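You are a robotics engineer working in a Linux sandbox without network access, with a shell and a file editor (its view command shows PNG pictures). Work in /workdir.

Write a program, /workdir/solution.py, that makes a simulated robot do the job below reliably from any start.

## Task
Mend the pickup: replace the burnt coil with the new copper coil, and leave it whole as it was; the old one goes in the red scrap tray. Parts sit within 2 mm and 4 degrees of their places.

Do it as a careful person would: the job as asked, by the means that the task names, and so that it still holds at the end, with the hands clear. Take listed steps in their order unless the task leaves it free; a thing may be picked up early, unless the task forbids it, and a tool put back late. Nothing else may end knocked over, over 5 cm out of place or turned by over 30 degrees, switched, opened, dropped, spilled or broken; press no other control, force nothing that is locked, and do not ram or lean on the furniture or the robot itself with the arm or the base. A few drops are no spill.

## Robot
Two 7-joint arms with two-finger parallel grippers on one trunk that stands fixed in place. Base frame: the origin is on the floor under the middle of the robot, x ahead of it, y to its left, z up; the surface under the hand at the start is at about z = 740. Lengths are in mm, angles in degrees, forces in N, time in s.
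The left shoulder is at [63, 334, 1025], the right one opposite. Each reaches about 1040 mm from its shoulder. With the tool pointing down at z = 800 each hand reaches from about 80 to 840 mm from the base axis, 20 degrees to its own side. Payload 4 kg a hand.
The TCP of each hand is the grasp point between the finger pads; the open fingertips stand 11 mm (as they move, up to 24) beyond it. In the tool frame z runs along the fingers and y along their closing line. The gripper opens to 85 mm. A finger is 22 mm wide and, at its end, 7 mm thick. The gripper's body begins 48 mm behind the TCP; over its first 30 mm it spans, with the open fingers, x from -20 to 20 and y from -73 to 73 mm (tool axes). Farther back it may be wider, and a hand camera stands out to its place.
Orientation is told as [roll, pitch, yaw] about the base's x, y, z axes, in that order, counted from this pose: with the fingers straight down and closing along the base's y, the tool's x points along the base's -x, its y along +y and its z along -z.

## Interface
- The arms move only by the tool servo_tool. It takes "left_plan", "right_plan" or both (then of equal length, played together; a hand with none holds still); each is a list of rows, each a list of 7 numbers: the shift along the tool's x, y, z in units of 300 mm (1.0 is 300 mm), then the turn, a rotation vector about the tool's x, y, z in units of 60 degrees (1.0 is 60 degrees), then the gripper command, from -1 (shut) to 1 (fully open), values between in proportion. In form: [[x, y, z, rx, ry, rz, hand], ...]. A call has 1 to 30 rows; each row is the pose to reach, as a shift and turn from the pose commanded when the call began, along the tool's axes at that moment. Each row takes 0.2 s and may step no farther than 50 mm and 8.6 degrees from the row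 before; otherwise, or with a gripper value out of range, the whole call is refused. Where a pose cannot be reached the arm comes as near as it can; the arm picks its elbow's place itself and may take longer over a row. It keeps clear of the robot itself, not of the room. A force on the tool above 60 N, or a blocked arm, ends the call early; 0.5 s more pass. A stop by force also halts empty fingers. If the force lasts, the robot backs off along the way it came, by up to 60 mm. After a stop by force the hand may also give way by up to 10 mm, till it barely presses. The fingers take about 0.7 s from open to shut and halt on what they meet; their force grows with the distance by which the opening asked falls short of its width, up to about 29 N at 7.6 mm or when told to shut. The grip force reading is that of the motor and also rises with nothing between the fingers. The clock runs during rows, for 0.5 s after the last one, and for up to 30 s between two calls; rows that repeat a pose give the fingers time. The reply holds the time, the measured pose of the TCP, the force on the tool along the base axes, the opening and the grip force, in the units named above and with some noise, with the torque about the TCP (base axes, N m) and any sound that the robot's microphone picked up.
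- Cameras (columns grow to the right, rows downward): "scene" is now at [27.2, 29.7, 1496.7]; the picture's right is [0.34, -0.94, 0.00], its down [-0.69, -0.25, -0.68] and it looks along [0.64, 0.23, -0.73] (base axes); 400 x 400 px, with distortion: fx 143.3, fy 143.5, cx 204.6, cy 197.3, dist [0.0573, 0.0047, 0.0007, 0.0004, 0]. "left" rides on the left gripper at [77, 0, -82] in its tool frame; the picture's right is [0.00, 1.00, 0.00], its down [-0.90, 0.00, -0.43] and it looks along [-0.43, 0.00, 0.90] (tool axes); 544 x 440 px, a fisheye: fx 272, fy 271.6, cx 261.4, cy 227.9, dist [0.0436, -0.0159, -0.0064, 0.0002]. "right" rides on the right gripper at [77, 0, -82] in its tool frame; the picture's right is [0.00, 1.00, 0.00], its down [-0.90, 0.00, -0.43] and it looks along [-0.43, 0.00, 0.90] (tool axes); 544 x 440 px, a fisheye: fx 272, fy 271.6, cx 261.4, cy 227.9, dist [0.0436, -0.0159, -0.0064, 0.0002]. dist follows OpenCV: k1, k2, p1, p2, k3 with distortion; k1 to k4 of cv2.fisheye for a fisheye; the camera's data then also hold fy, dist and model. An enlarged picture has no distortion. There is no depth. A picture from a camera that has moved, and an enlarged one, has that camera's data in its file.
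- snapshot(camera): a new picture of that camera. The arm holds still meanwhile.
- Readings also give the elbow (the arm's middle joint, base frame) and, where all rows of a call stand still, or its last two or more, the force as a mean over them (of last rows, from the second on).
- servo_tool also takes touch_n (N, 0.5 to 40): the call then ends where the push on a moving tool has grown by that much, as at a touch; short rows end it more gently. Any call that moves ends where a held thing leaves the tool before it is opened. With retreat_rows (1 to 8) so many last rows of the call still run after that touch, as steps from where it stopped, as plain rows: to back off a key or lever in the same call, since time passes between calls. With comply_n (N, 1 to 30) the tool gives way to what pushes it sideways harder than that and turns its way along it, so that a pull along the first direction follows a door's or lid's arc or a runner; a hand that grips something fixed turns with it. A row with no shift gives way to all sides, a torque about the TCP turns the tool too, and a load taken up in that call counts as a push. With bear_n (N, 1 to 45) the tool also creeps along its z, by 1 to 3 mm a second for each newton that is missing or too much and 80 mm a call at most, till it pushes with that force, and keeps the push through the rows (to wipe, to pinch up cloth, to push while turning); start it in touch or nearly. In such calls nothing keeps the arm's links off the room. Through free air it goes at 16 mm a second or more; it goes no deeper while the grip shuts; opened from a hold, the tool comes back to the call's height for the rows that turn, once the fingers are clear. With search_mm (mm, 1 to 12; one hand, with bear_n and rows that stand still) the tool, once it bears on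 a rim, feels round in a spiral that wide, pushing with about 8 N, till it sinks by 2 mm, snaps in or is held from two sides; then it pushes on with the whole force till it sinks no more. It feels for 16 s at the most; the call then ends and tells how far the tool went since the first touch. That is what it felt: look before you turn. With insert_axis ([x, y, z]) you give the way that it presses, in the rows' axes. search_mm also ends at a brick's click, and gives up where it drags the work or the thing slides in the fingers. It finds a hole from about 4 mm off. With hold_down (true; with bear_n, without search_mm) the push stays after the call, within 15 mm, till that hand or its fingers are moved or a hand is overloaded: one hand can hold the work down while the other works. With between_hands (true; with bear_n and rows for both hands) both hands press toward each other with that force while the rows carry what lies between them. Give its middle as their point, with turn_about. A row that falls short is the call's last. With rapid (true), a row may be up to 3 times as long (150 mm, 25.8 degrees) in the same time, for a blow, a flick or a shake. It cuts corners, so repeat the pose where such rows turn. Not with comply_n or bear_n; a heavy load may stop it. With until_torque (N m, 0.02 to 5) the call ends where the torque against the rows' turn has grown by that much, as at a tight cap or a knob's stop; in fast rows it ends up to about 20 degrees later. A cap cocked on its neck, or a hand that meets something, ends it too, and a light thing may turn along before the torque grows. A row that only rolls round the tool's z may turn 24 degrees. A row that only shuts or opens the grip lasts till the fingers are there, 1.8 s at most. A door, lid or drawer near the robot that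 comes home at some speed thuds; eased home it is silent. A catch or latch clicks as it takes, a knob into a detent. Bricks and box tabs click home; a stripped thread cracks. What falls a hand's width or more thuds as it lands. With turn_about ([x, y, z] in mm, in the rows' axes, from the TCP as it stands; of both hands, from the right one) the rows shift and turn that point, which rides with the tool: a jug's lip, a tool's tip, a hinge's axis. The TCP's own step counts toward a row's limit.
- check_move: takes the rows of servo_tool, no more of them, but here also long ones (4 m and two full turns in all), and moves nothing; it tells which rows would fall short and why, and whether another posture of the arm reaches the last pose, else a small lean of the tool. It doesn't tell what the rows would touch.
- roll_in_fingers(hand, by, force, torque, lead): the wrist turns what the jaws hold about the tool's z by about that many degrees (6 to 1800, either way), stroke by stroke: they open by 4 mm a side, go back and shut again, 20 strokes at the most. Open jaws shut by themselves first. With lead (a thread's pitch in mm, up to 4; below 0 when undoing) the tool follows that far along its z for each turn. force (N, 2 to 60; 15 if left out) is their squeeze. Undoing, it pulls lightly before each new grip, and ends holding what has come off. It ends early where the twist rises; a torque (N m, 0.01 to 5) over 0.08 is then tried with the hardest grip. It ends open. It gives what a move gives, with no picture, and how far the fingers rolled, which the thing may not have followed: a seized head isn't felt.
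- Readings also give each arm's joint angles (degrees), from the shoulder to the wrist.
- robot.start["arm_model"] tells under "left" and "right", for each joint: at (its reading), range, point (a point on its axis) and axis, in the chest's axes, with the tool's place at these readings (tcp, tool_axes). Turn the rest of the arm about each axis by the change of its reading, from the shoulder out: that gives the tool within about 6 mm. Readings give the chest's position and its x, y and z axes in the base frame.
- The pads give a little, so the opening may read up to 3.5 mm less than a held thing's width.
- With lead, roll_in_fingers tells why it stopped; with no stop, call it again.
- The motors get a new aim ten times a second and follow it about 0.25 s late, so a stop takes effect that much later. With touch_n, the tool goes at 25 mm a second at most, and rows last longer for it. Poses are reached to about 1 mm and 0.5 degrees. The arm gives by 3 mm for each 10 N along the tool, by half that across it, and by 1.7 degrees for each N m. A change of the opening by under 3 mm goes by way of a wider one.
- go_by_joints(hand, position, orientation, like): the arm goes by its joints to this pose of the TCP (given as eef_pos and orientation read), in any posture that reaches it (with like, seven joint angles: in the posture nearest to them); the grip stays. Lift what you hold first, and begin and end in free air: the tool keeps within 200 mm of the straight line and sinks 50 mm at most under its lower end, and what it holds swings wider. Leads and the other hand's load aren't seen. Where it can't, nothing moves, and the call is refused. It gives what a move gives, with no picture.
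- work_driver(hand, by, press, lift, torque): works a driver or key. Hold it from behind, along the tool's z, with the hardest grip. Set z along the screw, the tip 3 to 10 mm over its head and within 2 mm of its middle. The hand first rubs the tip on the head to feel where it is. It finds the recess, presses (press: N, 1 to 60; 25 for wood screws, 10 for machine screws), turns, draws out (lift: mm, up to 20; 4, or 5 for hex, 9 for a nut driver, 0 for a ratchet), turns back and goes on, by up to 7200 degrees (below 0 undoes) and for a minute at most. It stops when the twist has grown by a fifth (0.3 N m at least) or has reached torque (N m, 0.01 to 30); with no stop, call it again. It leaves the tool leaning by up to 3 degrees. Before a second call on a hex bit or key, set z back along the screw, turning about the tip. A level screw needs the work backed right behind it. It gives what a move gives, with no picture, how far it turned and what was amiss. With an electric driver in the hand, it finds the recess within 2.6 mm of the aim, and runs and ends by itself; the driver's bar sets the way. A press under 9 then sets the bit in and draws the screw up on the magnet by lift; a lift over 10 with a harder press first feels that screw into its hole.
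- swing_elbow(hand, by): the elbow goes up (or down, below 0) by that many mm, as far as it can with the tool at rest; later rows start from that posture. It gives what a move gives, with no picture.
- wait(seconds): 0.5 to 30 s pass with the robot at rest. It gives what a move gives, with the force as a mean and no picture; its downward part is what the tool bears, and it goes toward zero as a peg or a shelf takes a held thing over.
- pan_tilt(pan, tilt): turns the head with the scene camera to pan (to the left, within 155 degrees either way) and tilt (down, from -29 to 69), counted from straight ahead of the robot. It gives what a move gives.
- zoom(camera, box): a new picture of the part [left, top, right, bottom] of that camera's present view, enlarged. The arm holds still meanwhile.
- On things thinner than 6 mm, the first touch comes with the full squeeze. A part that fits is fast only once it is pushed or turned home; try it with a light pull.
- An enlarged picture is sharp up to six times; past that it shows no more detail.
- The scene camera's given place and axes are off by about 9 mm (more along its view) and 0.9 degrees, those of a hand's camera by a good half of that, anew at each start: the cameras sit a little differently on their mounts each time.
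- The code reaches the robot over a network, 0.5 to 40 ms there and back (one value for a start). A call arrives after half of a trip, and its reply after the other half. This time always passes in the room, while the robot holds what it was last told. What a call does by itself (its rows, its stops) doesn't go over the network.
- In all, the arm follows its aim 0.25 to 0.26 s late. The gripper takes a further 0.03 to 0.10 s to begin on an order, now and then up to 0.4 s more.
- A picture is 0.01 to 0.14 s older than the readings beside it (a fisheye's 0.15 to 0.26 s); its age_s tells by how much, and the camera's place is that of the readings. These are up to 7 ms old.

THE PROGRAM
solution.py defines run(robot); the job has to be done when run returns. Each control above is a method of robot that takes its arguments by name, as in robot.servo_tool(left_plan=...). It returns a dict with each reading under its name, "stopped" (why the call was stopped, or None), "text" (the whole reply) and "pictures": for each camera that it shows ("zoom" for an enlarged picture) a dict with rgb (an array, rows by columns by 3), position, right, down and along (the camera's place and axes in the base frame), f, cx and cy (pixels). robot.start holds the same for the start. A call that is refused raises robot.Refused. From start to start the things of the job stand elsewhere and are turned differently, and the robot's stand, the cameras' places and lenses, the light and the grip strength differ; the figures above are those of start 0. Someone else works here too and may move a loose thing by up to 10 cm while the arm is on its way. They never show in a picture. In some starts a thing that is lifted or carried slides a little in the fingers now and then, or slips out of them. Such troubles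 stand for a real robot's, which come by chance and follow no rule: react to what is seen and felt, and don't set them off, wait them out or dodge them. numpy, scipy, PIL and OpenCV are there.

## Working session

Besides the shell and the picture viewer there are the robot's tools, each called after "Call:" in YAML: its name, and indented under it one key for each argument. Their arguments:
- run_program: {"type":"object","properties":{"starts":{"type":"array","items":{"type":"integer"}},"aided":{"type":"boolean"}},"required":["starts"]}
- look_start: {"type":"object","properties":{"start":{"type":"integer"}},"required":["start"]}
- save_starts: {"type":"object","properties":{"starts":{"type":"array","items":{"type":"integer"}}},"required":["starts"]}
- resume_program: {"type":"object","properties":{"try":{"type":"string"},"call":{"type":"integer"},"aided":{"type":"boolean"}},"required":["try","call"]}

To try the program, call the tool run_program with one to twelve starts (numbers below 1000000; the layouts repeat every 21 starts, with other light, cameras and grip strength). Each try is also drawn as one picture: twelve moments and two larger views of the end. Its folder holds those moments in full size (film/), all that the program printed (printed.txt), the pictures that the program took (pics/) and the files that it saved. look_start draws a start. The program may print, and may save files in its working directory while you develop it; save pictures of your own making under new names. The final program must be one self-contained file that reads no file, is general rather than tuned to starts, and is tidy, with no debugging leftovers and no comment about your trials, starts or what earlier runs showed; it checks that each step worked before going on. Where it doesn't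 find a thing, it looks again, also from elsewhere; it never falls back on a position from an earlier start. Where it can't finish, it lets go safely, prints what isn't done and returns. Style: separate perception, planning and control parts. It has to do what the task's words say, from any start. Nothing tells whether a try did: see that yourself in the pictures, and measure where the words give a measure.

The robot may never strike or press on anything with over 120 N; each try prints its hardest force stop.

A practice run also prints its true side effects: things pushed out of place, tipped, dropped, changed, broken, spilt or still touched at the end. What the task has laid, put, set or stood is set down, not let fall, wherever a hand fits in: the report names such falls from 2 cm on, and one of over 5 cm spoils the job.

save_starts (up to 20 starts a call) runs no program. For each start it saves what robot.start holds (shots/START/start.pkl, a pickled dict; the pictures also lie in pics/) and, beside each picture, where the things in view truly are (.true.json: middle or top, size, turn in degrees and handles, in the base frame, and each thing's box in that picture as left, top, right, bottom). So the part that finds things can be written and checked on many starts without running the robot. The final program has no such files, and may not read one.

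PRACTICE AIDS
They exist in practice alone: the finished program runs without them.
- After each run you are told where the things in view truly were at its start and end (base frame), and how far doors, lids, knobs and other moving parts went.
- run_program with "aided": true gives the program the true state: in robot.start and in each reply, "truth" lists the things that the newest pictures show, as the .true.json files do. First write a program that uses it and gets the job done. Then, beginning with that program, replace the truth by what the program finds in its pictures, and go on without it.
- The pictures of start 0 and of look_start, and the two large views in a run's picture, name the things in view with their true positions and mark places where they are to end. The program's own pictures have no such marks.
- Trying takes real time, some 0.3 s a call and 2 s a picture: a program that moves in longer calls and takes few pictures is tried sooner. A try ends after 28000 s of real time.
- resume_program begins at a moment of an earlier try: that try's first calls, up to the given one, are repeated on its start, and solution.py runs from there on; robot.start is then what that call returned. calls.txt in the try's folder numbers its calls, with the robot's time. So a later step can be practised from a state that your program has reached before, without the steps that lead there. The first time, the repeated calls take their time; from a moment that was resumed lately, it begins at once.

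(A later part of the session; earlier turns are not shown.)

```bash
cd /workdir; python3 -c "
import json,glob,pickle
for s in range(20):
    th={}
    for f in glob.glob(f'shots/{s}/pics/*.true.json'):
        j=json.load(open(f))
        for t in j['things']:
            th[t['name']]=t
    d=pickle.load(open(f'shots/{s}/start.pkl','rb'))
    print(s,d['left_eef_pos'],d['right_eef_pos'],[ (n[:6],th[n].get('centre',th[n].get('top')),th[n]['yaw']) for n in ['pickup cover','copper coil','scrap'] if n in th])
"
python3 -c "import scipy,cv2,numpy,PIL; print(scipy.__version__,cv2.__version__,numpy.__version__)"; python3 -c "import matplotlib"
mkdir -p dev
cat > dev/base.py <<'EOF'
import numpy as np, cv2, pickle
from scipy.spatial.transform import Rotation as Rot
R0 = np.diag([-1.0, 1.0, -1.0])
def rot_of(rpy):
    return Rot.from_euler('xyz', rpy, degrees=True).as_matrix() @ R0
class Arm:
    def __init__(s, robot, hand):
        s.r, s.h = robot, hand
        s.last = robot.start
        s.p = np.array(robot.start[hand+'_eef_pos'], float)
        s.R = rot_of(robot.start[hand+'_orientation'])
        s.g = 1.0
    def pos(s): return np.array(s.last[s.h+'_eef_pos'], float)
    def move(s, p=None, R=None, g=None, step=40., rstep=8., hold=0, **kw):
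        p = s.p if p is None else np.array(p, float)
        R = s.R if R is None else R
        if g is not None: s.g = g/42.5-1
        while True:
            d = s.R.T @ (p - s.p); rv = np.degrees(Rot.from_matrix(s.R.T @ R).as_rotvec())
            n = max(1, int(np.ceil(max(np.linalg.norm(d)/step, np.linalg.norm(rv)/rstep))))
            m = min(n, 30-hold)
            rows = [[*(d*k/n/300), *(rv*k/n/60), s.g] for k in range(1, m+1)]
            rows += [rows[-1]]*hold
            s.last = s.r.servo_tool(**{s.h+'_plan': rows}, **kw)
            if s.last['stopped']:
                s.p = s.pos(); s.R = rot_of(s.last[s.h+'_orientation'])
                return s.last
            s.p = s.p + s.R @ (d*m/n); s.R = s.R @ Rot.from_rotvec(np.radians(rv*m/n)).as_matrix()
            if m == n: return s.last
EOF
cat dev/base.py > solution.py; cat >> solution.py <<'EOF'
def run(robot):
    a = Arm(robot, 'left')
    def shot(zooms=()):
        r = robot.snapshot(camera='left')
        for b in zooms:
            z = robot.zoom(camera='left', box=b)
            print({k:(v if k!='rgb' else v.shape) for k,v in z['pictures']['zoom'].items()}, z['text'])
    r = a.move([705, 250, 900], rot_of([0,0,0])); print(r['text']); print(r.keys(), r['pictures'].keys()); print(r.get('truth'))
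    shot([[181,100,341,260]])
    r = a.move([800, 300, 950], rot_of([0,0,0])); print(r['text'])
    shot([[100,150,300,350],[250,150,450,350]])
    r = a.move([680, 250, 830], rot_of([0,-25,0])); print(r['text'])
    shot([[141,100,381,340]])
    r = a.move([705, 250, 830], rot_of([0,0,0])); print(r['text'])
    shot([[141,100,381,340]])
    r = a.move([705, 250, 850], rot_of([0,0,-90])); print(r['text'])
    shot([[141,100,381,340]])
    r = a.move([705, 250, 850], rot_of([0,0,90])); print(r['text'])
    shot([[141,100,381,340]])
    r = a.move([700, 50, 950], rot_of([0,0,0])); print(r['text'])
    shot([[100,150,400,400]])
EOF
```

```text
0 [476.9, 394.7, 1009.1] [375.3, 24.5, 1067.9] [('pickup', [705.0, 250.0, 780.0], -90.0), ('copper', [624.0, 269.0, 747.0], 96.0), ('scrap', [765.0, 400.0, 744.0], -90.0)]
1 [433.4, 453.3, 1064.5] [373.9, 41.2, 1101.4] [('pickup', [655.0, 300.0, 780.0], -90.0), ('copper', [732.0, 530.0, 747.0], 17.0), ('scrap', [752.0, 290.0, 744.0], 79.0)]
2 [512.8, 459.9, 1070.1] [375.2, -29.6, 1061.4] [('pickup', [705.0, 250.0, 780.0], -90.0), ('copper', [767.0, 144.0, 747.0], -165.0), ('scrap', [765.0, 400.0, 744.0], -90.0)]
3 [488.4, 384.1, 1040.2] [376.1, -2.8, 1042.9] [('pickup', [705.0, 250.0, 780.0], -90.0), ('copper', [778.0, 337.0, 747.0], 49.0), ('scrap', [632.0, 207.0, 744.0], -74.0)]
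4 [416.9, 468.1, 1103.3] [376.5, 5.3, 1072.3] [('pickup', [655.0, 300.0, 780.0], -90.0), ('copper', [721.0, 306.0, 747.0], -141.0), ('scrap', [563.0, 479.0, 744.0], 148.0)]
5 [479.7, 481.8, 1023.8] [376.3, -0.3, 1056.3] [('pickup', [705.0, 250.0, 780.0], -90.0), ('copper', [769.0, 258.0, 747.0], 84.0), ('scrap', [684.0, 386.0, 744.0], -21.0)]
6 [441.4, 605.3, 1040.5] [374.4, 36.8, 1070.5] [('pickup', [655.0, 300.0, 780.0], -90.0), ('copper', [568.0, 335.0, 747.0], 20.0), ('scrap', [715.0, 450.0, 744.0], -90.0)]
7 [507.3, 446.5, 1086.0] [452.4, -81.6, 1091.1] [('pickup', [755.0, 200.0, 780.0], -90.0), ('copper', [650.0, 383.0, 747.0], 133.0), ('scrap', [653.0, 173.0, 744.0], -38.0)]
8 [475.1, 409.5, 1069.3] [373.7, -43.1, 1071.4] [('pickup', [755.0, 250.0, 780.0], -90.0), ('copper', [695.0, 190.0, 747.0], -126.0), ('scrap', [815.0, 400.0, 744.0], -90.0)]
9 [417.3, 348.5, 1085.1] [375.0, -28.3, 1015.8] [('pickup', [705.0, 250.0, 780.0], -90.0), ('copper', [572.0, 248.0, 747.0], 139.0), ('scrap', [718.0, 403.0, 744.0], -168.0)]
10 [461.5, 573.1, 1072.2] [375.9, -14.6, 1076.7] [('pickup', [655.0, 300.0, 780.0], -90.0), ('copper', [579.0, 312.0, 747.0], 174.0), ('scrap', [726.0, 349.0, 744.0], -92.0)]
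11 [480.0, 403.8, 1066.3] [375.7, -16.6, 1055.7] [('pickup', [755.0, 250.0, 780.0], -90.0), ('copper', [677.0, 249.0, 747.0], -33.0), ('scrap', [672.0, 439.0, 744.0], -24.0)]
12 [459.0, 415.9, 1079.9] [379.7, -472.0, 1182.2] [('pickup', [705.0, 250.0, 780.0], -90.0), ('copper', [661.0, 126.0, 747.0], -175.0), ('scrap', [748.0, 358.0, 744.0], 149.0)]
13 [447.9, 383.1, 1049.4] [375.9, 6.0, 1051.2] [('pickup', [705.0, 250.0, 780.0], -90.0), ('copper', [494.0, 388.0, 747.0], -14.0), ('scrap', [782.0, 319.0, 744.0], -85.0)]
14 [477.1, 542.0, 1023.9] [376.3, 15.1, 1061.7] [('pickup', [655.0, 300.0, 780.0], -90.0), ('copper', [682.0, 473.0, 747.0], -73.0), ('scrap', [746.0, 335.0, 744.0], -70.0)]
15 [436.6, 613.1, 1050.6] [372.6, 53.2, 1053.5] [('pickup', [655.0, 300.0, 780.0], -90.0), ('copper', [597.0, 361.0, 747.0], -98.0), ('scrap', [715.0, 450.0, 744.0], -90.0)]
16 [505.9, 557.1, 1002.7] [373.4, 46.6, 1001.3] [('pickup', [655.0, 300.0, 780.0], -90.0), ('copper', [545.0, 303.0, 747.0], -93.0), ('scrap', [715.0, 450.0, 744.0], -90.0)]
17 [442.2, 444.6, 1081.7] [376.2, 5.8, 1002.4] [('pickup', [705.0, 250.0, 780.0], -90.0), ('copper', [568.0, 208.0, 747.0], 118.0), ('scrap', [681.0, 468.0, 744.0], 2.0)]
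18 [534.1, 531.7, 1028.5] [375.7, 23.6, 1056.8] [('pickup', [655.0, 300.0, 780.0], -90.0), ('copper', [604.0, 288.0, 747.0], 89.0), ('scrap', [715.0, 450.0, 744.0], -90.0)]
19 [503.6, 490.9, 1068.9] [375.4, -24.1, 1029.5] [('pickup', [705.0, 250.0, 780.0], -90.0), ('copper', [783.0, 190.0, 747.0], 123.0), ('scrap', [765.0, 400.0, 744.0], -90.0)]
1.16.1 4.12.0 2.3.5Traceback (most recent call last):
  File "<string>", line 1, in <module>
    import matplotlib
ModuleNotFoundError: No module named 'matplotlib'
```

Call:
run_program:
  starts: [0]
  aided: true

```text
start 0: the program ran to its end; ended at 17 s after 22 calls; force stops 0; side effects: none; picture: runs/003_start0/film.png
truly, at the start (base frame, mm): copper coil middle [624.0, 269.0, 747.0], turned 96.0 degrees; pickup cover middle [705.0, 250.0, 780.0], turned -90.0 degrees; scrap top [765.0, 400.0, 744.0], turned -90.0 degrees; steel rule middle [520.0, 640.0, 940.0], turned 8.0 degrees; beaker of water middle [360.0, 670.0, 995.0], turned 0.0 degrees; masking tape middle [580.0, 730.0, 952.0], turned 0.0 degrees; open-ended spanner middle [215.0, 621.0, 941.0], turned 5.0 degrees; tremolo spring middle [478.0, 755.0, 944.0], turned 75.0 degrees; red scrap tray middle [765.0, 400.0, 751.0], turned -90.0 degrees; brass thumb nut middle [610.0, 11.0, 745.0], turned -90.0 degrees; brass thumb nut middle [610.0, 54.0, 745.0], turned -90.0 degrees; brass thumb nut middle [610.0, -32.0, 745.0], turned -90.0 degrees; glass cleaning dish middle [370.0, 780.0, 958.0], turned 0.0 degrees; brass thumb nut middle [610.0, -75.0, 745.0], turned -90.0 degrees; spacer middle [675.0, 11.0, 745.0], turned -90.0 degrees; spacer middle [675.0, 54.0, 745.0], turned -90.0 degrees
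truly, at the end (base frame, mm): copper coil middle [624.0, 269.0, 747.0], turned 96.0 degrees; pickup cover middle [705.0, 250.0, 780.0], turned -90.0 degrees; burnt coil middle [705.0, 250.0, 777.0], turned -90.0 degrees; scrap top [765.0, 400.0, 744.0], turned -90.0 degrees; steel rule middle [520.0, 640.0, 940.0], turned 8.0 degrees; red scrap tray middle [765.0, 400.0, 751.0], turned -90.0 degrees; brass thumb nut middle [610.0, 54.0, 745.0], turned -90.0 degrees; brass thumb nut middle [610.0, 11.0, 745.0], turned -90.0 degrees; brass thumb nut middle [610.0, -32.0, 745.0], turned -90.0 degrees; brass thumb nut middle [610.0, -75.0, 745.0], turned -90.0 degrees; beaker of water middle [360.0, 670.0, 995.0], turned 0.0 degrees; masking tape middle [580.0, 730.0, 952.0], turned 0.0 degrees; pickup leaflet middle [946.0, 326.0, 873.0], turned -93.0 degrees
 -0.097 ]), 'down': array([ 0.0379, -0.9045,  0.4247]), 'along': array([-0.0894, -0.4263, -0.9001]), 'f': 538.7, 'cx': 272.8, 'cy': 292.0, 'age_s': 0.219, 'rgb': (544, 544, 3)} 1.98 times; it has an f, cx and cy of its own
t: 13.3
left_eef_pos: [737.0, 263.6, 910.1]
left_orientation: [-1.2, 5.3, -9.7]
left_force: [-0.2, -0.4, 0.6]
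left_moment: [0.03, 0.02, 0.0]
left_gripper_width: 85.0
left_grip_force: 0.1
left_joint angles: [7.1, 73.7, 84.7, 2.4, -84.7, 111.5, -175.2]
left_elbow: [465.3, 288.1, 1137.1]
left hand out of reach, approached as far as the arm can: row 11 (row 11: joint 4, 7 at its end (1 is at the shoulder); short by 0.0 mm and 5.0 degrees)
right_eef_pos: [375.4, 24.5, 1067.9]
right_orientation: [0.0, 0.0, 0.0]
right_force: [1.1, -0.3, -0.3]
right_moment: [0.0, 0.0, 0.0]
right_gripper_width: 85.3
right_grip_force: 0.1
right_joint angles: [51.6, 22.6, 5.3, 74.0, -2.1, 83.5, 133.6]
right_elbow: [167.8, -207.4, 1414.1]
left joints allow a turn about the tool's z of: [350.0, 0.0]
chest position: [-0.1, 0.1, 1024.8]
chest axes: [[1.0, 0.0, 0.0], [0.0, 1.0, 0.0], [0.0, 0.0, 1.0]]
head pan, tilt: [19.7, 47.0]
{'position': array([669.9, 276. , 998.2]), 'right': array([ 0.1658,  0.986 , -0.02  ]), 'down': array([ 0.9272, -0.1489,  0.3436]), 'along': array([ 0.3359, -0.0755, -0.9389]), 'f': 538.7, 'cx': 272.8, 'cy': 292.0, 'age_s': 0.228, 'rgb': (544, 544, 3)} 1.98 times; it has an f, cx and cy of its own
t: 16.7
left_eef_pos: [549.8, 300.7, 1028.8]
left_orientation: [-5.4, -1.1, -99.6]
left_force: [0.5, 0.5, -0.2]
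left_moment: [-0.04, 0.02, 0.02]
left_gripper_width: 85.0
left_grip_force: 0.1
left_joint angles: [38.4, 45.6, 78.0, 71.3, -41.9, 99.6, -50.0]
left_elbow: [307.7, 148.5, 1312.1]
right_eef_pos: [375.3, 24.6, 1067.8]
right_orientation: [0.0, 0.0, 0.0]
right_force: [-0.2, 0.3, 0.4]
right_moment: [0.01, 0.04, -0.02]
right_gripper_width: 85.3
right_grip_force: 0.0
right_joint angles: [51.6, 22.6, 5.3, 74.0, -2.1, 83.5, 133.6]
right_elbow: [167.8, -207.4, 1414.1]
left joints allow a turn about the tool's z of: [260.0, -60.0]
chest position: [-0.1, 0.1, 1024.8]
chest axes: [[1.0, 0.0, 0.0], [0.0, 1.0, 0.0], [0.0, 0.0, 1.0]]
head pan, tilt: [19.7, 47.0]
{'position': array([ 571.1,  376. , 1108.1]), 'right': array([ 0.9817, -0.1655, -0.0943]), 'down': array([-0.1072, -0.8891,  0.445 ]), 'along': array([-0.1575, -0.4268, -0.8905]), 'f': 383.0, 'cx': 297.9, 'cy': 175.8, 'age_s': 0.235, 'rgb': (544, 544, 3)} 1.41 times; it has an f, cx and cy of its own
```

```bash
cd /workdir; ls runs/003_start0 runs/003_start0/pics; grep -v '^right\|^chest\|^head' runs/003_start0/printed.txt | cut -c1-600; cat runs/003_start0/calls.txt | cut -c1-200
```

```text
runs/003_start0:
calls.txt
film
film.png
pics
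printed.txt
solution.py

runs/003_start0/pics:
000_left.json
000_left.png
000_right.json
000_right.png
000_scene.json
000_scene.png
002_left.json
002_left.png
003_zoom.json
003_zoom.png
005_left.json
005_left.png
006_zoom.json
006_zoom.png
007_zoom.json
007_zoom.png
010_left.json
010_left.png
011_zoom.json
011_zoom.png
013_left.json
013_left.png
014_zoom.json
014_zoom.png
016_left.json
016_left.png
017_zoom.json
017_zoom.png
020_left.json
020_left.png
021_zoom.json
021_zoom.png
023_left.json
023_left.png
024_zoom.json
024_zoom.png
t: 2.1
left_eef_pos: [704.7, 249.3, 899.1]
left_orientation: [0.2, 0.2, 0.0]
left_force: [0.7, 0.8, -0.4]
left_moment: [0.0, -0.03, -0.03]
left_gripper_width: 85.0
left_grip_force: 0.0
left_joint angles: [24.2, 60.1, 52.9, 48.0, -43.6, 87.0, -167.8]
left_elbow: [396.7, 187.8, 1231.0]
left joints allow a turn about the tool's z of: [360.0, -10.0]
dict_keys(['stopped', 'text', 't', 'left_eef_pos', 'left_orientation', 'left_force', 'left_moment', 'left_gripper_width', 'left_grip_force', 'left_joint angles', 'left_elbow', 'right_eef_pos', 'right_orientation', 'right_force', 'right_moment', 'right_gripper_width', 'right_grip_force', 'right_joint angles', 'right_elbow', "left joints allow a turn about the tool's z of", 'chest position', 'chest axes', 'head pan, tilt', 'truth', 'pictures']) dict_keys([])
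[{'name': 'copper coil', 'centre': [624.0, 269.0, 747.0], 'size': [79.0, 30.0, 14.0], 'yaw': 96.0, 'tilt': 0, 'foot_top_z': [740.0, 754.0]}, {'name': 'pickup cover', 'centre': [705.0, 250.0, 780.0], 'size': [87.0, 37.0, 19.0], 'yaw': -90.0, 'tilt': 0, 'foot_top_z': [770.0, 789.0]}, {'name': 'scrap', 'top': [765.0, 400.0, 744.0], 'size': [119.0, 79.0], 'yaw': -90.0}, {'name': 'red scrap tray', 'centre': [765.0, 400.0, 751.0], 'size': [125.0, 85.0, 22.0], 'yaw': -90.0, 'tilt': 0, 'foot_top_z': [740.0, 762.0]}, {'name': 'spacer', 'centre': [675.0, 54.0, 745.0], 'size': [12.0, 12.0, 10.0], 'yaw': 
{'position': array([628.7, 248.2, 980.6]), 'right': array([-0.0019,  1.    ,  0.0032]), 'down': array([9.038e-01, 3.000e-04, 4.279e-01]), 'along': array([ 0.4279,  0.0037, -0.9038]), 'f': 839.5, 'cx': 273.3, 'cy': 438.5, 'age_s': 0.218, 'rgb': (544, 544, 3)} 3.09 times; it has an f, cx and cy of its own
t: 3.9
left_eef_pos: [754.9, 274.5, 925.1]
left_orientation: [0.0, -0.1, -0.1]
left_force: [-0.6, 0.1, 0.5]
left_moment: [0.02, 0.02, 0.01]
left_gripper_width: 85.0
left_grip_force: 0.0
left_joint angles: [12.5, 68.8, 64.5, 18.4, -59.5, 102.5, -175.4]
left_elbow: [447.4, 254.4, 1171.1]
left hand out of reach, approached as far as the arm can: row 2 (row 2: joint 7 at its end (1 is at the shoulder); short by 16.0 mm and 0.0 degrees)
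left joints allow a turn about the tool's z of: [350.0, 0.0]
{'position': array([ 678.6,  273.8, 1006.4]), 'right': array([-4.0e-04,  1.0e+00,  1.2e-03]), 'down': array([ 9.024e-01, -2.000e-04,  4.309e-01]), 'along': array([ 0.4309,  0.0012, -0.9024]), 'f': 623.4, 'cx': 447.3, 'cy': 205.8, 'age_s': 0.23, 'rgb': (544, 544, 3)} 2.29 times; it has an f, cx and cy of its own
{'position': array([ 678.6,  273.8, 1006.4]), 'right': array([-5.0e-04,  1.0e+00,  1.2e-03]), 'down': array([ 9.024e-01, -1.000e-04,  4.308e-01]), 'along': array([ 0.4308,  0.0012, -0.9024]), 'f': 587.3, 'cx': 26.0, 'cy': 205.8, 'age_s': 0.25, 'rgb': (544, 544, 3)} 2.16 times; it has an f, cx and cy of its own
t: 5.4
left_eef_pos: [723.5, 261.7, 895.0]
left_orientation: [0.1, -6.7, -0.1]
left_force: [-0.7, 0.7, -0.1]
left_moment: [0.02, -0.04, -0.02]
left_gripper_width: 85.0
left_grip_force: 0.0
left_joint angles: [29.7, 63.4, 70.0, 55.9, -59.6, 83.7, -158.4]
left_elbow: [396.0, 148.3, 1207.8]
left hand out of reach, approached as far as the arm can: row 2 (row 2: the arm would meet the other arm; short by 24.0 mm and 3.0 degrees)
left joints allow a turn about the tool's z of: [360.0, 0.0]
{'position': array([638.7, 261.1, 966.6]), 'right': array([2.0e-04, 1.0e+00, 1.1e-03]), 'down': array([ 8.471e-01, -7.000e-04,  5.314e-01]), 'along': array([ 0.5314,  0.0009, -0.8471]), 'f': 538.7, 'cx': 272.8, 'cy': 292.0, 'age_s': 0.234, 'rgb': (544, 544, 3)} 1.98 times; it has an f, cx and cy of its own
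t: 7.3
left_eef_pos: [734.1, 263.6, 890.3]
left_orientation: [0.0, 5.6, -0.3]
left_force: [0.2, 0.7, -0.1]
left_moment: [-0.01, 0.02, -0.02]
left_gripper_width: 85.0
left_grip_force: 0.1
left_joint angles: [14.2, 75.0, 89.9, 17.9, -84.7, 109.7, -175.3]
left_elbow: [460.6, 239.8, 1126.2]
left hand out of reach, approached as far as the arm can: row 3 (row 3: joint 7 at its end (1 is at the shoulder); short by 7.0 mm and 7.0 degrees)
left joints allow a turn about the tool's z of: [350.0, 0.0]
{'position': array([666.3, 263.2, 978.5]), 'right': array([3.7e-03, 1.0e+00, 2.0e-04]), 'down': array([ 0.9403, -0.0035,  0.3404]), 'along': array([ 0.3403, -0.0011, -0.9403]), 'f': 538.7, 'cx': 272.8, 'cy': 292.0, 'age_s': 0.223, 'rgb': (544, 544, 3)} 1.98 times; it has an f, cx and cy of its own
t: 10.3
left_eef_pos: [736.4, 264.0, 910.4]
left_orientation: [-5.5, 0.2, -90.3]
left_force: [-0.2, -0.4, 0.9]
left_moment: [0.08, -0.02, 0.01]
left_gripper_width: 85.0
left_grip_force: 0.1
left_joint angles: [8.6, 73.7, 88.4, 5.0, -87.1, 111.7, -93.0]
left_elbow: [463.5, 280.9, 1137.0]
left joints allow a turn about the tool's z of: [270.0, -80.0]
{'position': array([744.9, 339.9, 991.2]), 'right': array([ 0.9952, -0.0038, -0.097 ]), 'down': array([ 0.0379, -0.9045,  0.4247]), 'along': array([-0.0894, -0.4263, -0.9001]), 'f': 538.7, 'cx': 272.8, 'cy': 292.0, 'age_s': 0.219, 'rgb': (544, 544, 3)} 1.98 times; it has an f, cx and cy of its own
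t: 13.3
left_eef_pos: [737.0, 263.6, 910.1]
left_orientation: [-1.2, 5.3, -9.7]
left_force: [-0.2, -0.4, 0.6]
left_moment: [0.03, 0.02, 0.0]
left_gripper_width: 85.0
left_grip_force: 0.1
left_joint angles: [7.1, 73.7, 84.7, 2.4, -84.7, 111.5, -175.2]
left_elbow: [465.3, 288.1, 1137.1]
left hand out of reach, approached as far as the arm can: row 11 (row 11: joint 4, 7 at its end (1 is at the shoulder); short by 0.0 mm and 5.0 degrees)
left joints allow a turn about the tool's z of: [350.0, 0.0]
{'position': array([669.9, 276. , 998.2]), 'right': array([ 0.1658,  0.986 , -0.02  ]), 'down': array([ 0.9272, -0.1489,  0.3436]), 'along': array([ 0.3359, -0.0755, -0.9389]), 'f': 538.7, 'cx': 272.8, 'cy': 292.0, 'age_s': 0.228, 'rgb': (544, 544, 3)} 1.98 times; it has an f, cx and cy of its own
t: 16.7
left_eef_pos: [549.8, 300.7, 1028.8]
left_orientation: [-5.4, -1.1, -99.6]
left_force: [0.5, 0.5, -0.2]
left_moment: [-0.04, 0.02, 0.02]
left_gripper_width: 85.0
left_grip_force: 0.1
left_joint angles: [38.4, 45.6, 78.0, 71.3, -41.9, 99.6, -50.0]
left_elbow: [307.7, 148.5, 1312.1]
left joints allow a turn about the tool's z of: [260.0, -60.0]
{'position': array([ 571.1,  376. , 1108.1]), 'right': array([ 0.9817, -0.1655, -0.0943]), 'down': array([-0.1072, -0.8891,  0.445 ]), 'along': array([-0.1575, -0.4268, -0.8905]), 'f': 383.0, 'cx': 297.9, 'cy': 175.8, 'age_s': 0.235, 'rgb': (544, 544, 3)} 1.41 times; it has an f, cx and cy of its own
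1 2.1 s servo_tool
2 2.1 s snapshot
3 2.2 s zoom
4 3.9 s servo_tool
5 3.9 s snapshot
6 3.9 s zoom
7 3.9 s zoom
8 5.4 s servo_tool
9 5.4 s snapshot
10 5.5 s zoom
11 7.3 s servo_tool
12 7.3 s snapshot
13 7.4 s zoom
14 10.3 s servo_tool
15 10.3 s snapshot
16 10.3 s zoom
17 13.3 s servo_tool
18 13.4 s snapshot
19 13.4 s zoom
20 16.7 s servo_tool
21 16.7 s snapshot
22 16.7 s zoom
```

View /workdir/runs/003_start0/film.png

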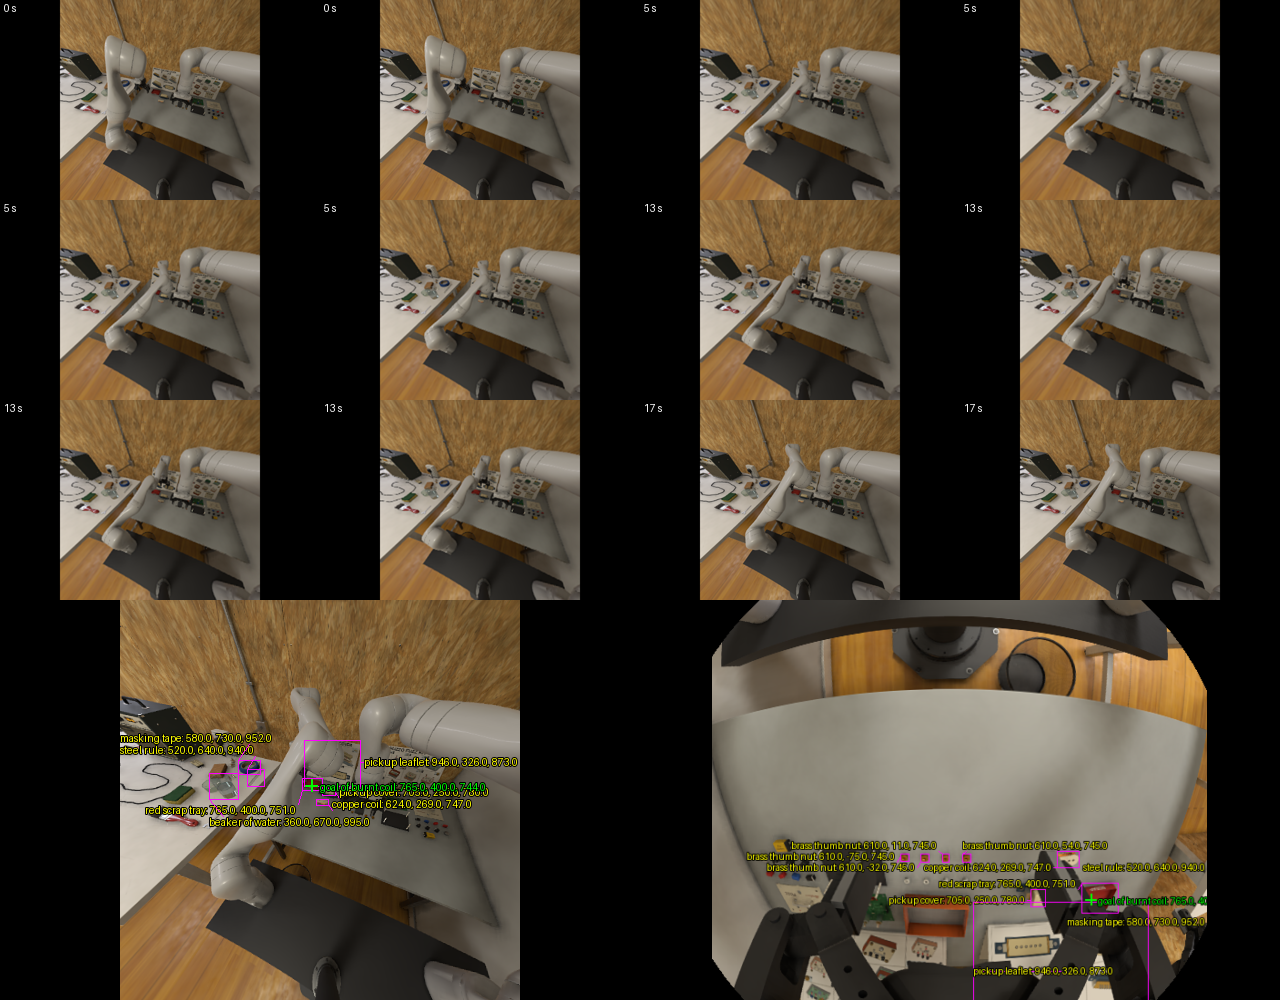

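```bash
cd /workdir; cat > dev/mont.py <<'EOF'
import sys, cv2, numpy as np
out=sys.argv[1]; cols=int(sys.argv[2]); fs=sys.argv[3:]
ims=[cv2.imread(f) for f in fs]
h=max(i.shape[0] for i in ims); w=max(i.shape[1] for i in ims)
rows=(len(ims)+cols-1)//cols
M=np.zeros((rows*h,cols*w,3),np.uint8)
for k,(i,f) in enumerate(zip(ims,fs)):
    r,c=divmod(k,cols); M[r*h:r*h+i.shape[0],c*w:c*w+i.shape[1]]=i
    cv2.putText(M,f.split('/')[-1],(c*w+4,r*h+14),0,0.45,(0,255,255),1)
cv2.imwrite(out,M)
EOF
cd runs/003_start0/pics; python3 ../../../dev/mont.py /tmp/m.png 3 002_left.png 003_zoom.png 005_left.png 011_zoom.png 016_left.png 017_zoom.png
```

```text
(no output)
```

View /tmp/m.png

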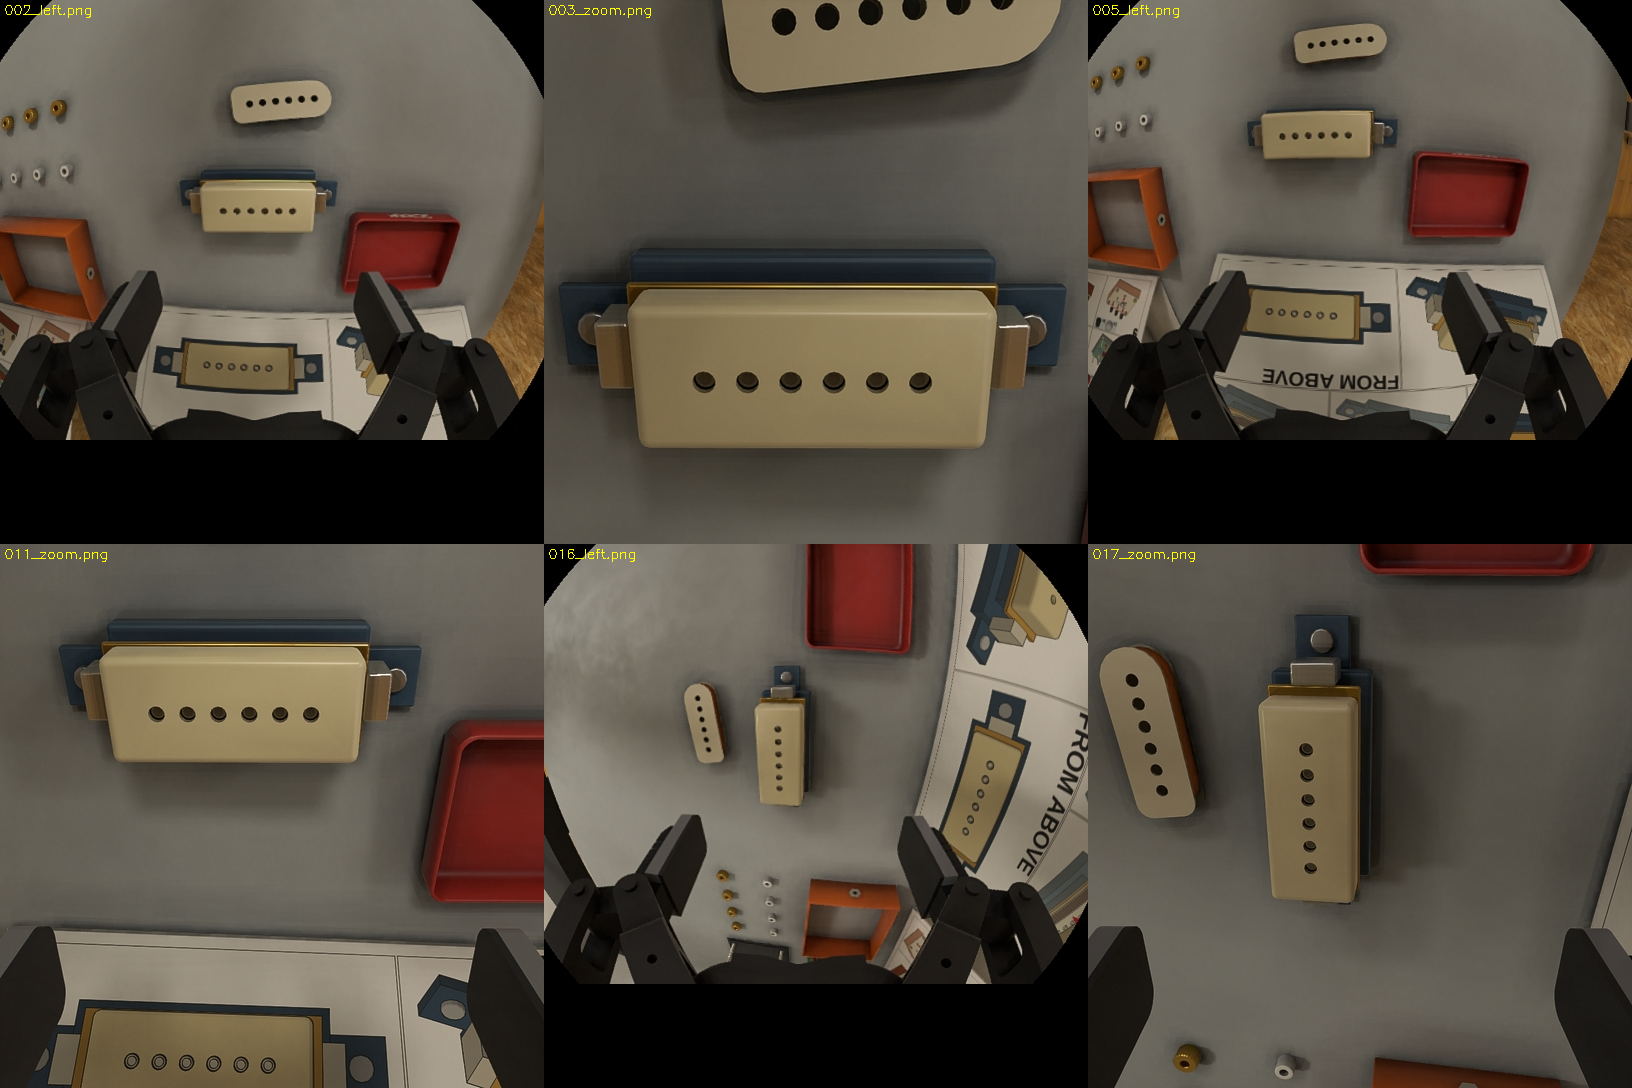

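```bash
cd /workdir; cat dev/base.py > solution.py; cat >> solution.py <<'EOF'
def run(robot):
    a = Arm(robot, 'left'); b = Arm(robot,'right')
    r = b.move([375,-300,1070]); print(r['text'])
    r = a.move([400, 450, 1100], rot_of([0,0,-90])); print(r['text'])
    r = robot.pan_tilt(pan=18, tilt=35); print(r['pictures'].keys())
    robot.snapshot(camera='scene')
    robot.zoom(camera='scene', box=[170,160,240,230])
    robot.zoom(camera='scene', box=[140,150,280,290])
    r = a.move([600, 326, 950], rot_of([0,0,-90])); print(r['text'])
    r = a.move([600, 326, 950], rot_of([0,0,-180])); print(r['text'])
    robot.snapshot(camera='left')
    R = Rot.from_euler('y',-80,degrees=True).as_matrix() @ rot_of([0,0,-180])
    r = a.move([750, 326, 930], R); print(r['text'])
    robot.snapshot(camera='left')
    robot.zoom(camera='left', box=[110,40,410,340])
    robot.zoom(camera='left', box=[120,60,270,210])
    robot.zoom(camera='left', box=[250,60,400,210])
EOF
```

```text
(no output)
```

Call:
run_program:
  starts: [0]
  aided: true

```text
start 0: the program ran to its end; ended at 16 s after 14 calls; force stops 0; side effects: none; picture: runs/004_start0/film.png
truly, at the start (base frame, mm): copper coil middle [624.0, 269.0, 747.0], turned 96.0 degrees; pickup cover middle [705.0, 250.0, 780.0], turned -90.0 degrees; scrap top [765.0, 400.0, 744.0], turned -90.0 degrees; steel rule middle [520.0, 640.0, 940.0], turned 8.0 degrees; beaker of water middle [360.0, 670.0, 995.0], turned 0.0 degrees; masking tape middle [580.0, 730.0, 952.0], turned 0.0 degrees; open-ended spanner middle [215.0, 621.0, 941.0], turned 5.0 degrees; tremolo spring middle [478.0, 755.0, 944.0], turned 75.0 degrees; red scrap tray middle [765.0, 400.0, 751.0], turned -90.0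 degrees; brass thumb nut middle [610.0, 11.0, 745.0], turned -90.0 degrees; brass thumb nut middle [610.0, 54.0, 745.0], turned -90.0 degrees; brass thumb nut middle [610.0, -32.0, 745.0], turned -90.0 degrees; glass cleaning dish middle [370.0, 780.0, 958.0], turned 0.0 degrees; brass thumb nut middle [610.0, -75.0, 745.0], turned -90.0 degrees; spacer middle [675.0, 11.0, 745.0], turned -90.0 degrees; spacer middle [675.0, 54.0, 745.0], turned -90.0 degrees
truly, at the end (base frame, mm): copper coil middle [624.0, 269.0, 747.0], turned 96.0 degrees; pickup cover middle [705.0, 250.0, 780.0], turned -90.0 degrees; scrap top [765.0, 400.0, 744.0], turned -90.0 degrees; red scrap tray middle [765.0, 400.0, 751.0], turned -90.0 degrees; pickup leaflet middle [946.0, 326.0, 873.0], turned -93.0 degrees; spacer middle [675.0, 54.0, 745.0], turned -90.0 degrees; brass thumb nut middle [610.0, 54.0, 745.0], turned -90.0 degrees; spacer middle [675.0, 11.0, 745.0], turned -90.0 degrees; pedal shell middle [785.0, -14.0, 760.0], turned -93.0 degrees; steel rule middle [520.0, 640.0, 940.0], turned 8.0 degrees; brass thumb nut middle [610.0, 11.0, 745.0], turned -90.0 degrees; brass thumb nut middle [610.0, -32.0, 745.0], turned -90.0 degrees; pedal base middle [640.0, -200.0, 768.0], turned -90.0 degrees; masking tape middle [580.0, 730.0, 952.0], turned 0.0 degrees
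low a turn about the tool's z of: [240.0, -160.0]
chest position: [-0.1, 0.1, 1024.8]
chest axes: [[1.0, 0.0, 0.0], [0.0, 1.0, 0.0], [0.0, 0.0, 1.0]]
head pan, tilt: [19.7, 47.0]
dict_keys([])
t: 9.3
left_eef_pos: [600.1, 324.0, 948.4]
left_orientation: [0.1, -0.1, -89.8]
left_force: [-0.4, -0.3, 0.7]
left_moment: [-0.02, 0.0, 0.03]
left_gripper_width: 85.0
left_grip_force: 0.1
left_joint angles: [23.2, 39.7, 42.3, 75.9, -26.6, 74.3, -70.7]
left_elbow: [314.2, 228.4, 1344.3]
right_eef_pos: [375.1, -300.0, 1068.6]
right_orientation: [0.0, 0.0, 0.0]
right_force: [-0.9, -0.1, 1.1]
right_moment: [0.0, 0.0, -0.02]
right_gripper_width: 85.3
right_grip_force: 0.0
right_joint angles: [21.8, 0.9, 17.0, 101.6, -0.3, 77.6, 175.2]
right_elbow: [70.4, -332.9, 1443.2]
left joints allow a turn about the tool's z of: [300.0, -120.0]
chest position: [-0.1, 0.1, 1024.8]
chest axes: [[1.0, 0.0, 0.0], [0.0, 1.0, 0.0], [0.0, 0.0, 1.0]]
head pan, tilt: [17.9, 34.9]
t: 12.9
left_eef_pos: [600.4, 325.6, 950.0]
left_orientation: [0.2, -0.1, -180.0]
left_force: [1.1, 0.1, 0.7]
left_moment: [0.0, -0.01, 0.02]
left_gripper_width: 85.0
left_grip_force: 0.1
left_joint angles: [11.6, 36.2, 20.5, 74.9, -12.8, 71.2, 9.3]
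left_elbow: [308.0, 286.6, 1361.8]
right_eef_pos: [375.1, -300.1, 1068.6]
right_orientation: [0.0, 0.0, 0.0]
right_force: [-0.3, -0.5, 0.6]
right_moment: [-0.01, -0.01, 0.0]
right_gripper_width: 85.3
right_grip_force: 0.2
right_joint angles: [21.8, 0.8, 17.0, 101.6, -0.3, 77.6, 175.2]
right_elbow: [70.4, -332.9, 1443.2]
left joints allow a turn about the tool's z of: [210.0, -210.0]
chest position: [-0.1, 0.1, 1024.8]
chest axes: [[1.0, 0.0, 0.0], [0.0, 1.0, 0.0], [0.0, 0.0, 1.0]]
head pan, tilt: [17.9, 34.9]
t: 16.1
left_eef_pos: [750.3, 325.8, 928.8]
left_orientation: [-1.2, 79.9, 178.8]
left_force: [0.2, -0.1, -0.5]
left_moment: [0.04, 0.05, -0.01]
left_gripper_width: 85.0
left_grip_force: 0.0
left_joint angles: [-10.3, 52.2, -15.1, 117.9, -1.4, -69.1, 12.6]
left_elbow: [384.0, 395.5, 1283.9]
right_eef_pos: [375.1, -300.1, 1068.6]
right_orientation: [0.0, 0.0, 0.0]
right_force: [0.1, -0.9, -0.5]
right_moment: [0.0, 0.01, 0.01]
right_gripper_width: 85.3
right_grip_force: 0.1
right_joint angles: [21.8, 0.8, 17.0, 101.6, -0.3, 77.6, 175.2]
right_elbow: [69.5, -333.9, 1445.6]
left joints allow a turn about the tool's z of: [310.0, -310.0]
chest position: [-0.0, 0.1, 1024.8]
chest axes: [[1.0, 0.0, -0.0001], [0.0, 1.0, 0.0], [0.0001, 0.0, 1.0]]
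head pan, tilt: [17.9, 34.9]
```

```bash
cd /workdir/runs/004_start0/pics; ls *.png; python3 ../../../dev/mont.py /tmp/m.png 3 $(ls *zoom.png) $(ls *left.png | tail -1)
```

```text
000_left.png
000_right.png
000_scene.png
005_scene.png
006_zoom.png
007_zoom.png
011_left.png
013_left.png
014_zoom.png
015_zoom.png
016_zoom.png
```

View /tmp/m.png

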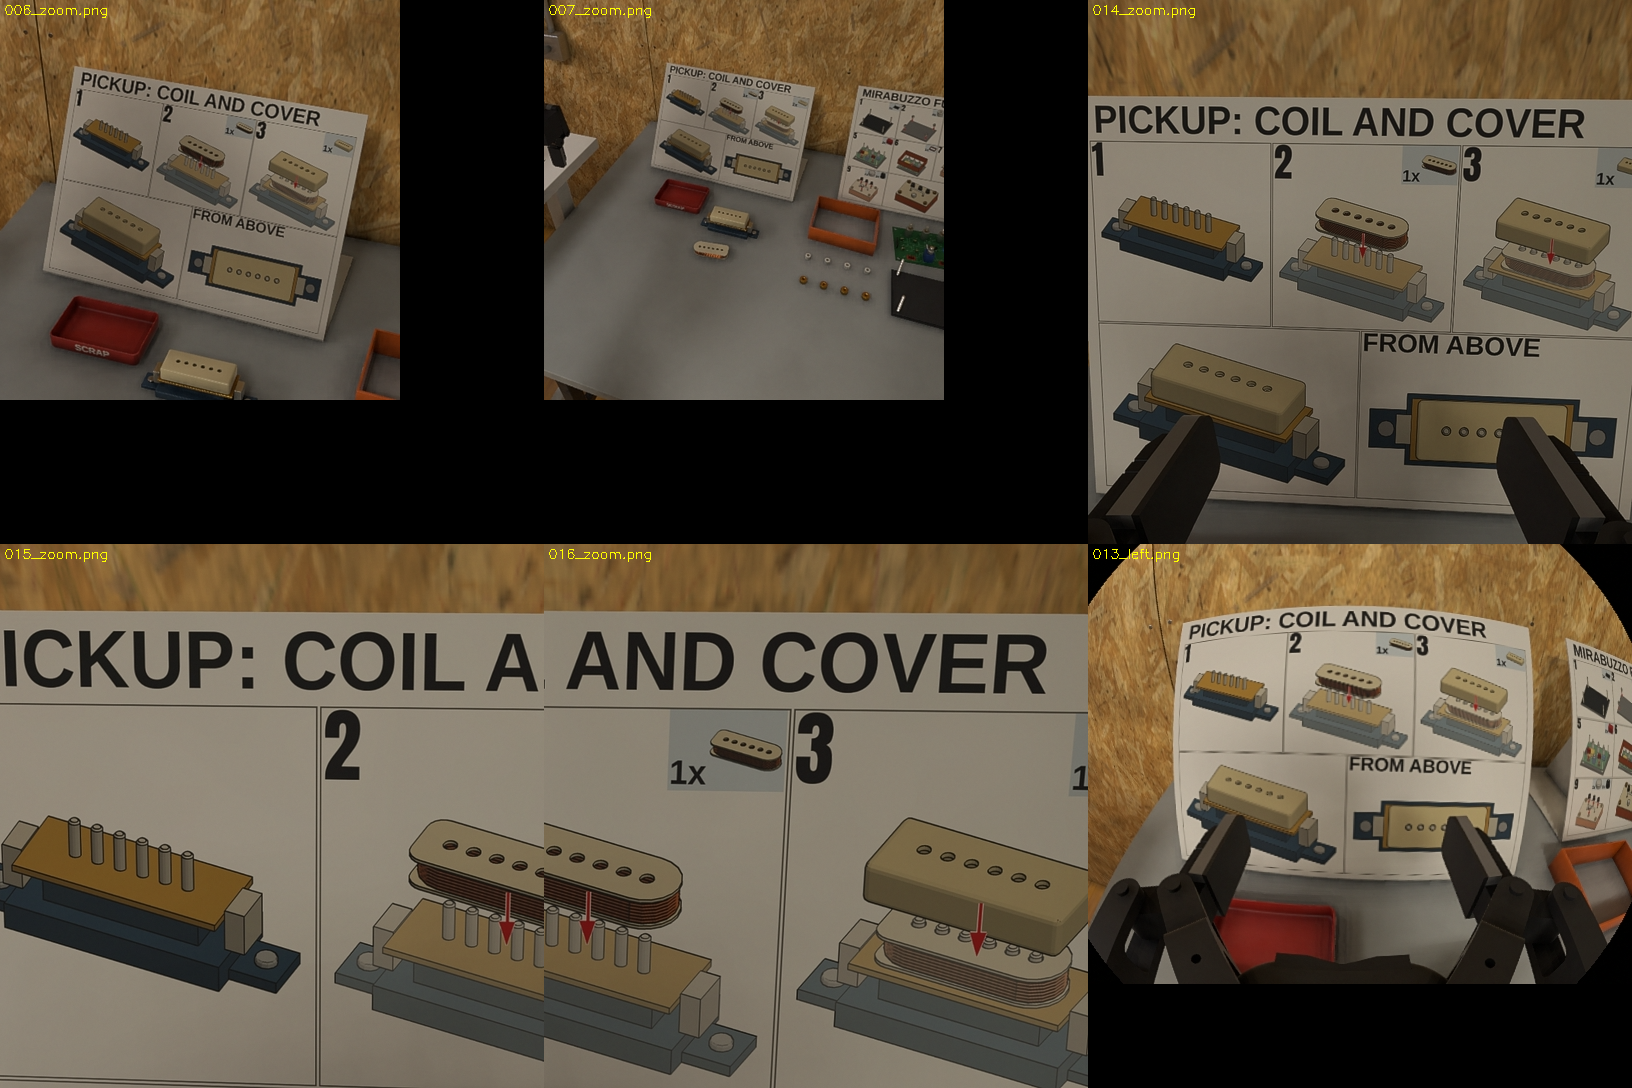

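```bash
cd /workdir; cat > dev/base.py <<'EOF'
import numpy as np, cv2, pickle
from scipy.spatial.transform import Rotation as Rot
np.set_printoptions(precision=2, suppress=True, linewidth=200)
R0 = np.diag([-1.0, 1.0, -1.0])
def rot_of(rpy):
    return Rot.from_euler('xyz', rpy, degrees=True).as_matrix() @ R0
def down(y): return rot_of([0,0,y])
class Arm:
    def __init__(s, robot, hand):
        s.r, s.h = robot, hand
        s.last = robot.start
        s.g = 1.0
        s.shots=[]
    def pos(s): return np.array(s.last[s.h+'_eef_pos'], float)
    def rot(s): return rot_of(s.last[s.h+'_orientation'])
    def show(s, tag=''):
        l=s.last; h=s.h
        extra=[x for x in l['text'].split('\n') if not x.startswith(('t:','left_','right_','chest','head','left joints','right joints'))]
        print(tag, l['t'], l[h+'_eef_pos'], l[h+'_orientation'], 'F',l[h+'_force'], 'M',l[h+'_moment'],'w',l[h+'_gripper_width'], l[h+'_grip_force'], 'q',np.round(l[h+'_joint angles']), l['stopped'], extra)
    def move(s, p=None, R=None, g=None, step=30., rstep=8., hold=2, **kw):
        p = s.pos() if p is None else np.array(p, float)
        R = s.rot() if R is None else R
        if g is not None: s.g = g/42.5-1
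        while True:
            d = s.rot().T @ (p - s.pos()); rv = np.degrees(Rot.from_matrix(s.rot().T @ R).as_rotvec())
            n = max(1, int(np.ceil(max(np.linalg.norm(d)/step, np.linalg.norm(rv)/rstep))))
            m = min(n, 30-hold)
            rows = [[*(d*k/n/300), *(rv*k/n/60), s.g] for k in range(1, m+1)]
            rows += [rows[-1]]*hold
            s.last = s.r.servo_tool(**{s.h+'_plan': rows}, **kw)
            if s.last['stopped'] or m == n or 'out of reach' in s.last['text']: return s.last
    def fine(s,p,R,**kw):
        s.move(p,R,**kw); return s.move(p,R)
    def grip(s,g):
        s.g=g/42.5-1
        s.last=s.r.servo_tool(**{s.h+'_plan': [[0]*6+[s.g]]*4}); return s.last
    def shot(s, tag, box=None):
        r = s.r.snapshot(camera=s.h) if box is None else s.r.zoom(camera=s.h, box=box)
        pic = dict(list(r['pictures'].values())[0]); pic['tag']=tag; pic['truth']=r.get('truth'); pic['tcp']=s.pos(); pic['R']=s.rot(); pic['box']=box; pic['width']=s.last[s.h+'_gripper_width']
        s.shots.append(pic); pickle.dump(s.shots, open('shots.pkl','wb'))
        return r
    def aim(s, tag, P, rad):
        c = s.r.start['pictures'].get(s.h) if s.r.start.get('pictures') else None
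        if c is None: c=dict(f=272,cx=261.4,cy=227.9)
        v = np.array([[0,1,0],[-.903,0,-.43],[-.43,0,.903]]) @ (s.rot().T@(np.array(P)-s.pos()) - [77,0,-82])
        th=np.arctan2(np.hypot(v[0],v[1]),v[2]); u=v[:2]/np.hypot(v[0],v[1])*th*c['f']+[c['cx'],c['cy']]
        h=np.arctan(rad/np.linalg.norm(v))*c['f']
        b=[int(max(0,u[0]-h)),int(max(0,u[1]-h)),int(min(544,u[0]+h)),int(min(440,u[1]+h))]
        return s.shot(tag,b)
def tr(r, name):
    return [t for t in r['truth'] if t['name']==name]
EOF
cat dev/base.py > solution.py; cat >> solution.py <<'EOF'
def run(robot):
    a = Arm(robot, 'left'); b = Arm(robot,'right')
    b.move([375,-300,1070], down(30))
    a.move([500, 300, 950], down(-90)); a.show()
    r=a.shot('survey'); print(r.keys()); print(r['text'])
    for w in (85,60,45,37,30,0):
        a.fine([520,300,775], down(-90), g=w); a.grip(w)
        a.move([520,300,745], down(-90), step=1.2, touch_n=3); a.show(f'touch {w}')
    a.move([520,300,900], down(-90), g=85)
    P=[705,250,789]
    for yaw in (-90,-180,-270):
        for z in (880,830):
            a.fine([705,250,z], down(yaw)); a.show(f'view {yaw} {z}')
            a.aim(f'cover {yaw} {z}', P, 60)
        r=a.shot(f'wide {yaw}')
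    print(r['truth'])
    a.move([705,250,830], down(-180))
    a.fine([705,250,830], down(-90), g=55)
    a.fine([705,250,797], down(-90)); a.show('at cover')
    a.aim('cover pregrasp', P, 60)
    a.grip(0); a.show('grip')
    a.aim('cover grasp', P, 60)
    for dz in (2,4,6,10,15,20,30):
        a.move([705,250,797+dz], down(-90), step=2); a.show(f'lift {dz}')
    r=a.aim('cover held', [705,250,819], 60); print(tr(r,'pickup cover'),tr(r,'burnt coil'))
    a.move([540,350,827], down(-90))
    a.fine([540,350,775], down(-90))
    a.move([540,350,760], down(-90), step=1.2, touch_n=3); a.show('set')
    a.grip(55); a.show('open')
    a.fine([540,350,830], down(-90))
    r=a.aim('cover on table', [540,350,759], 60); print(tr(r,'pickup cover'))
    a.fine([705,250,830], down(-90), g=50)
    a.aim('burnt', [705,250,784], 60)
    a.fine([705,250,796], down(-90)); a.show('at burnt')
    a.aim('burnt pregrasp', [705,250,784], 60)
    a.grip(0); a.show('grip')
    a.aim('burnt grasp', [705,250,784], 60)
    for dz in (2,4,6,10,15,20,30):
        a.move([705,250,796+dz], down(-90), step=2); a.show(f'lift {dz}')
    r=a.aim('burnt held', [705,250,814], 60); print(tr(r,'burnt coil'))
    a.move([765,400,826], down(-90)); a.show()
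    a.fine([765,400,780], down(-90)); a.show()
    a.move([765,400,765], down(-90), step=1.2, touch_n=3); a.show('set')
    a.grip(42); a.show('open')
    a.fine([765,400,830], down(-90))
    r=a.shot('tray'); print(tr(r,'burnt coil'))
    a.fine([705,250,830], down(-90), g=50)
    a.aim('pins', [705,250,784], 60)
    a.fine([624,269,830], down(-180), g=50)
    a.fine([624,269,800], down(-264), g=50)
    a.aim('coil', [624,269,754], 60)
    a.fine([624,269,766], down(-264), g=50)
    a.aim('coil pregrasp', [624,269,754], 60)
    a.grip(0); a.show('grip')
    a.aim('coil grasp', [624,269,754], 60)
    a.move([624,269,826], down(-264))
    a.fine([705,250,822], down(-270)); a.show('over')
    r=a.aim('coil over', [705,250,805], 60); print(tr(r,'copper coil'))
    a.move([705,250,792], down(-270), step=1.2, touch_n=4); a.show('ins')
    r=a.aim('coil in', [705,250,784], 60); print(tr(r,'copper coil'))
EOF
```

```text
(no output)
```

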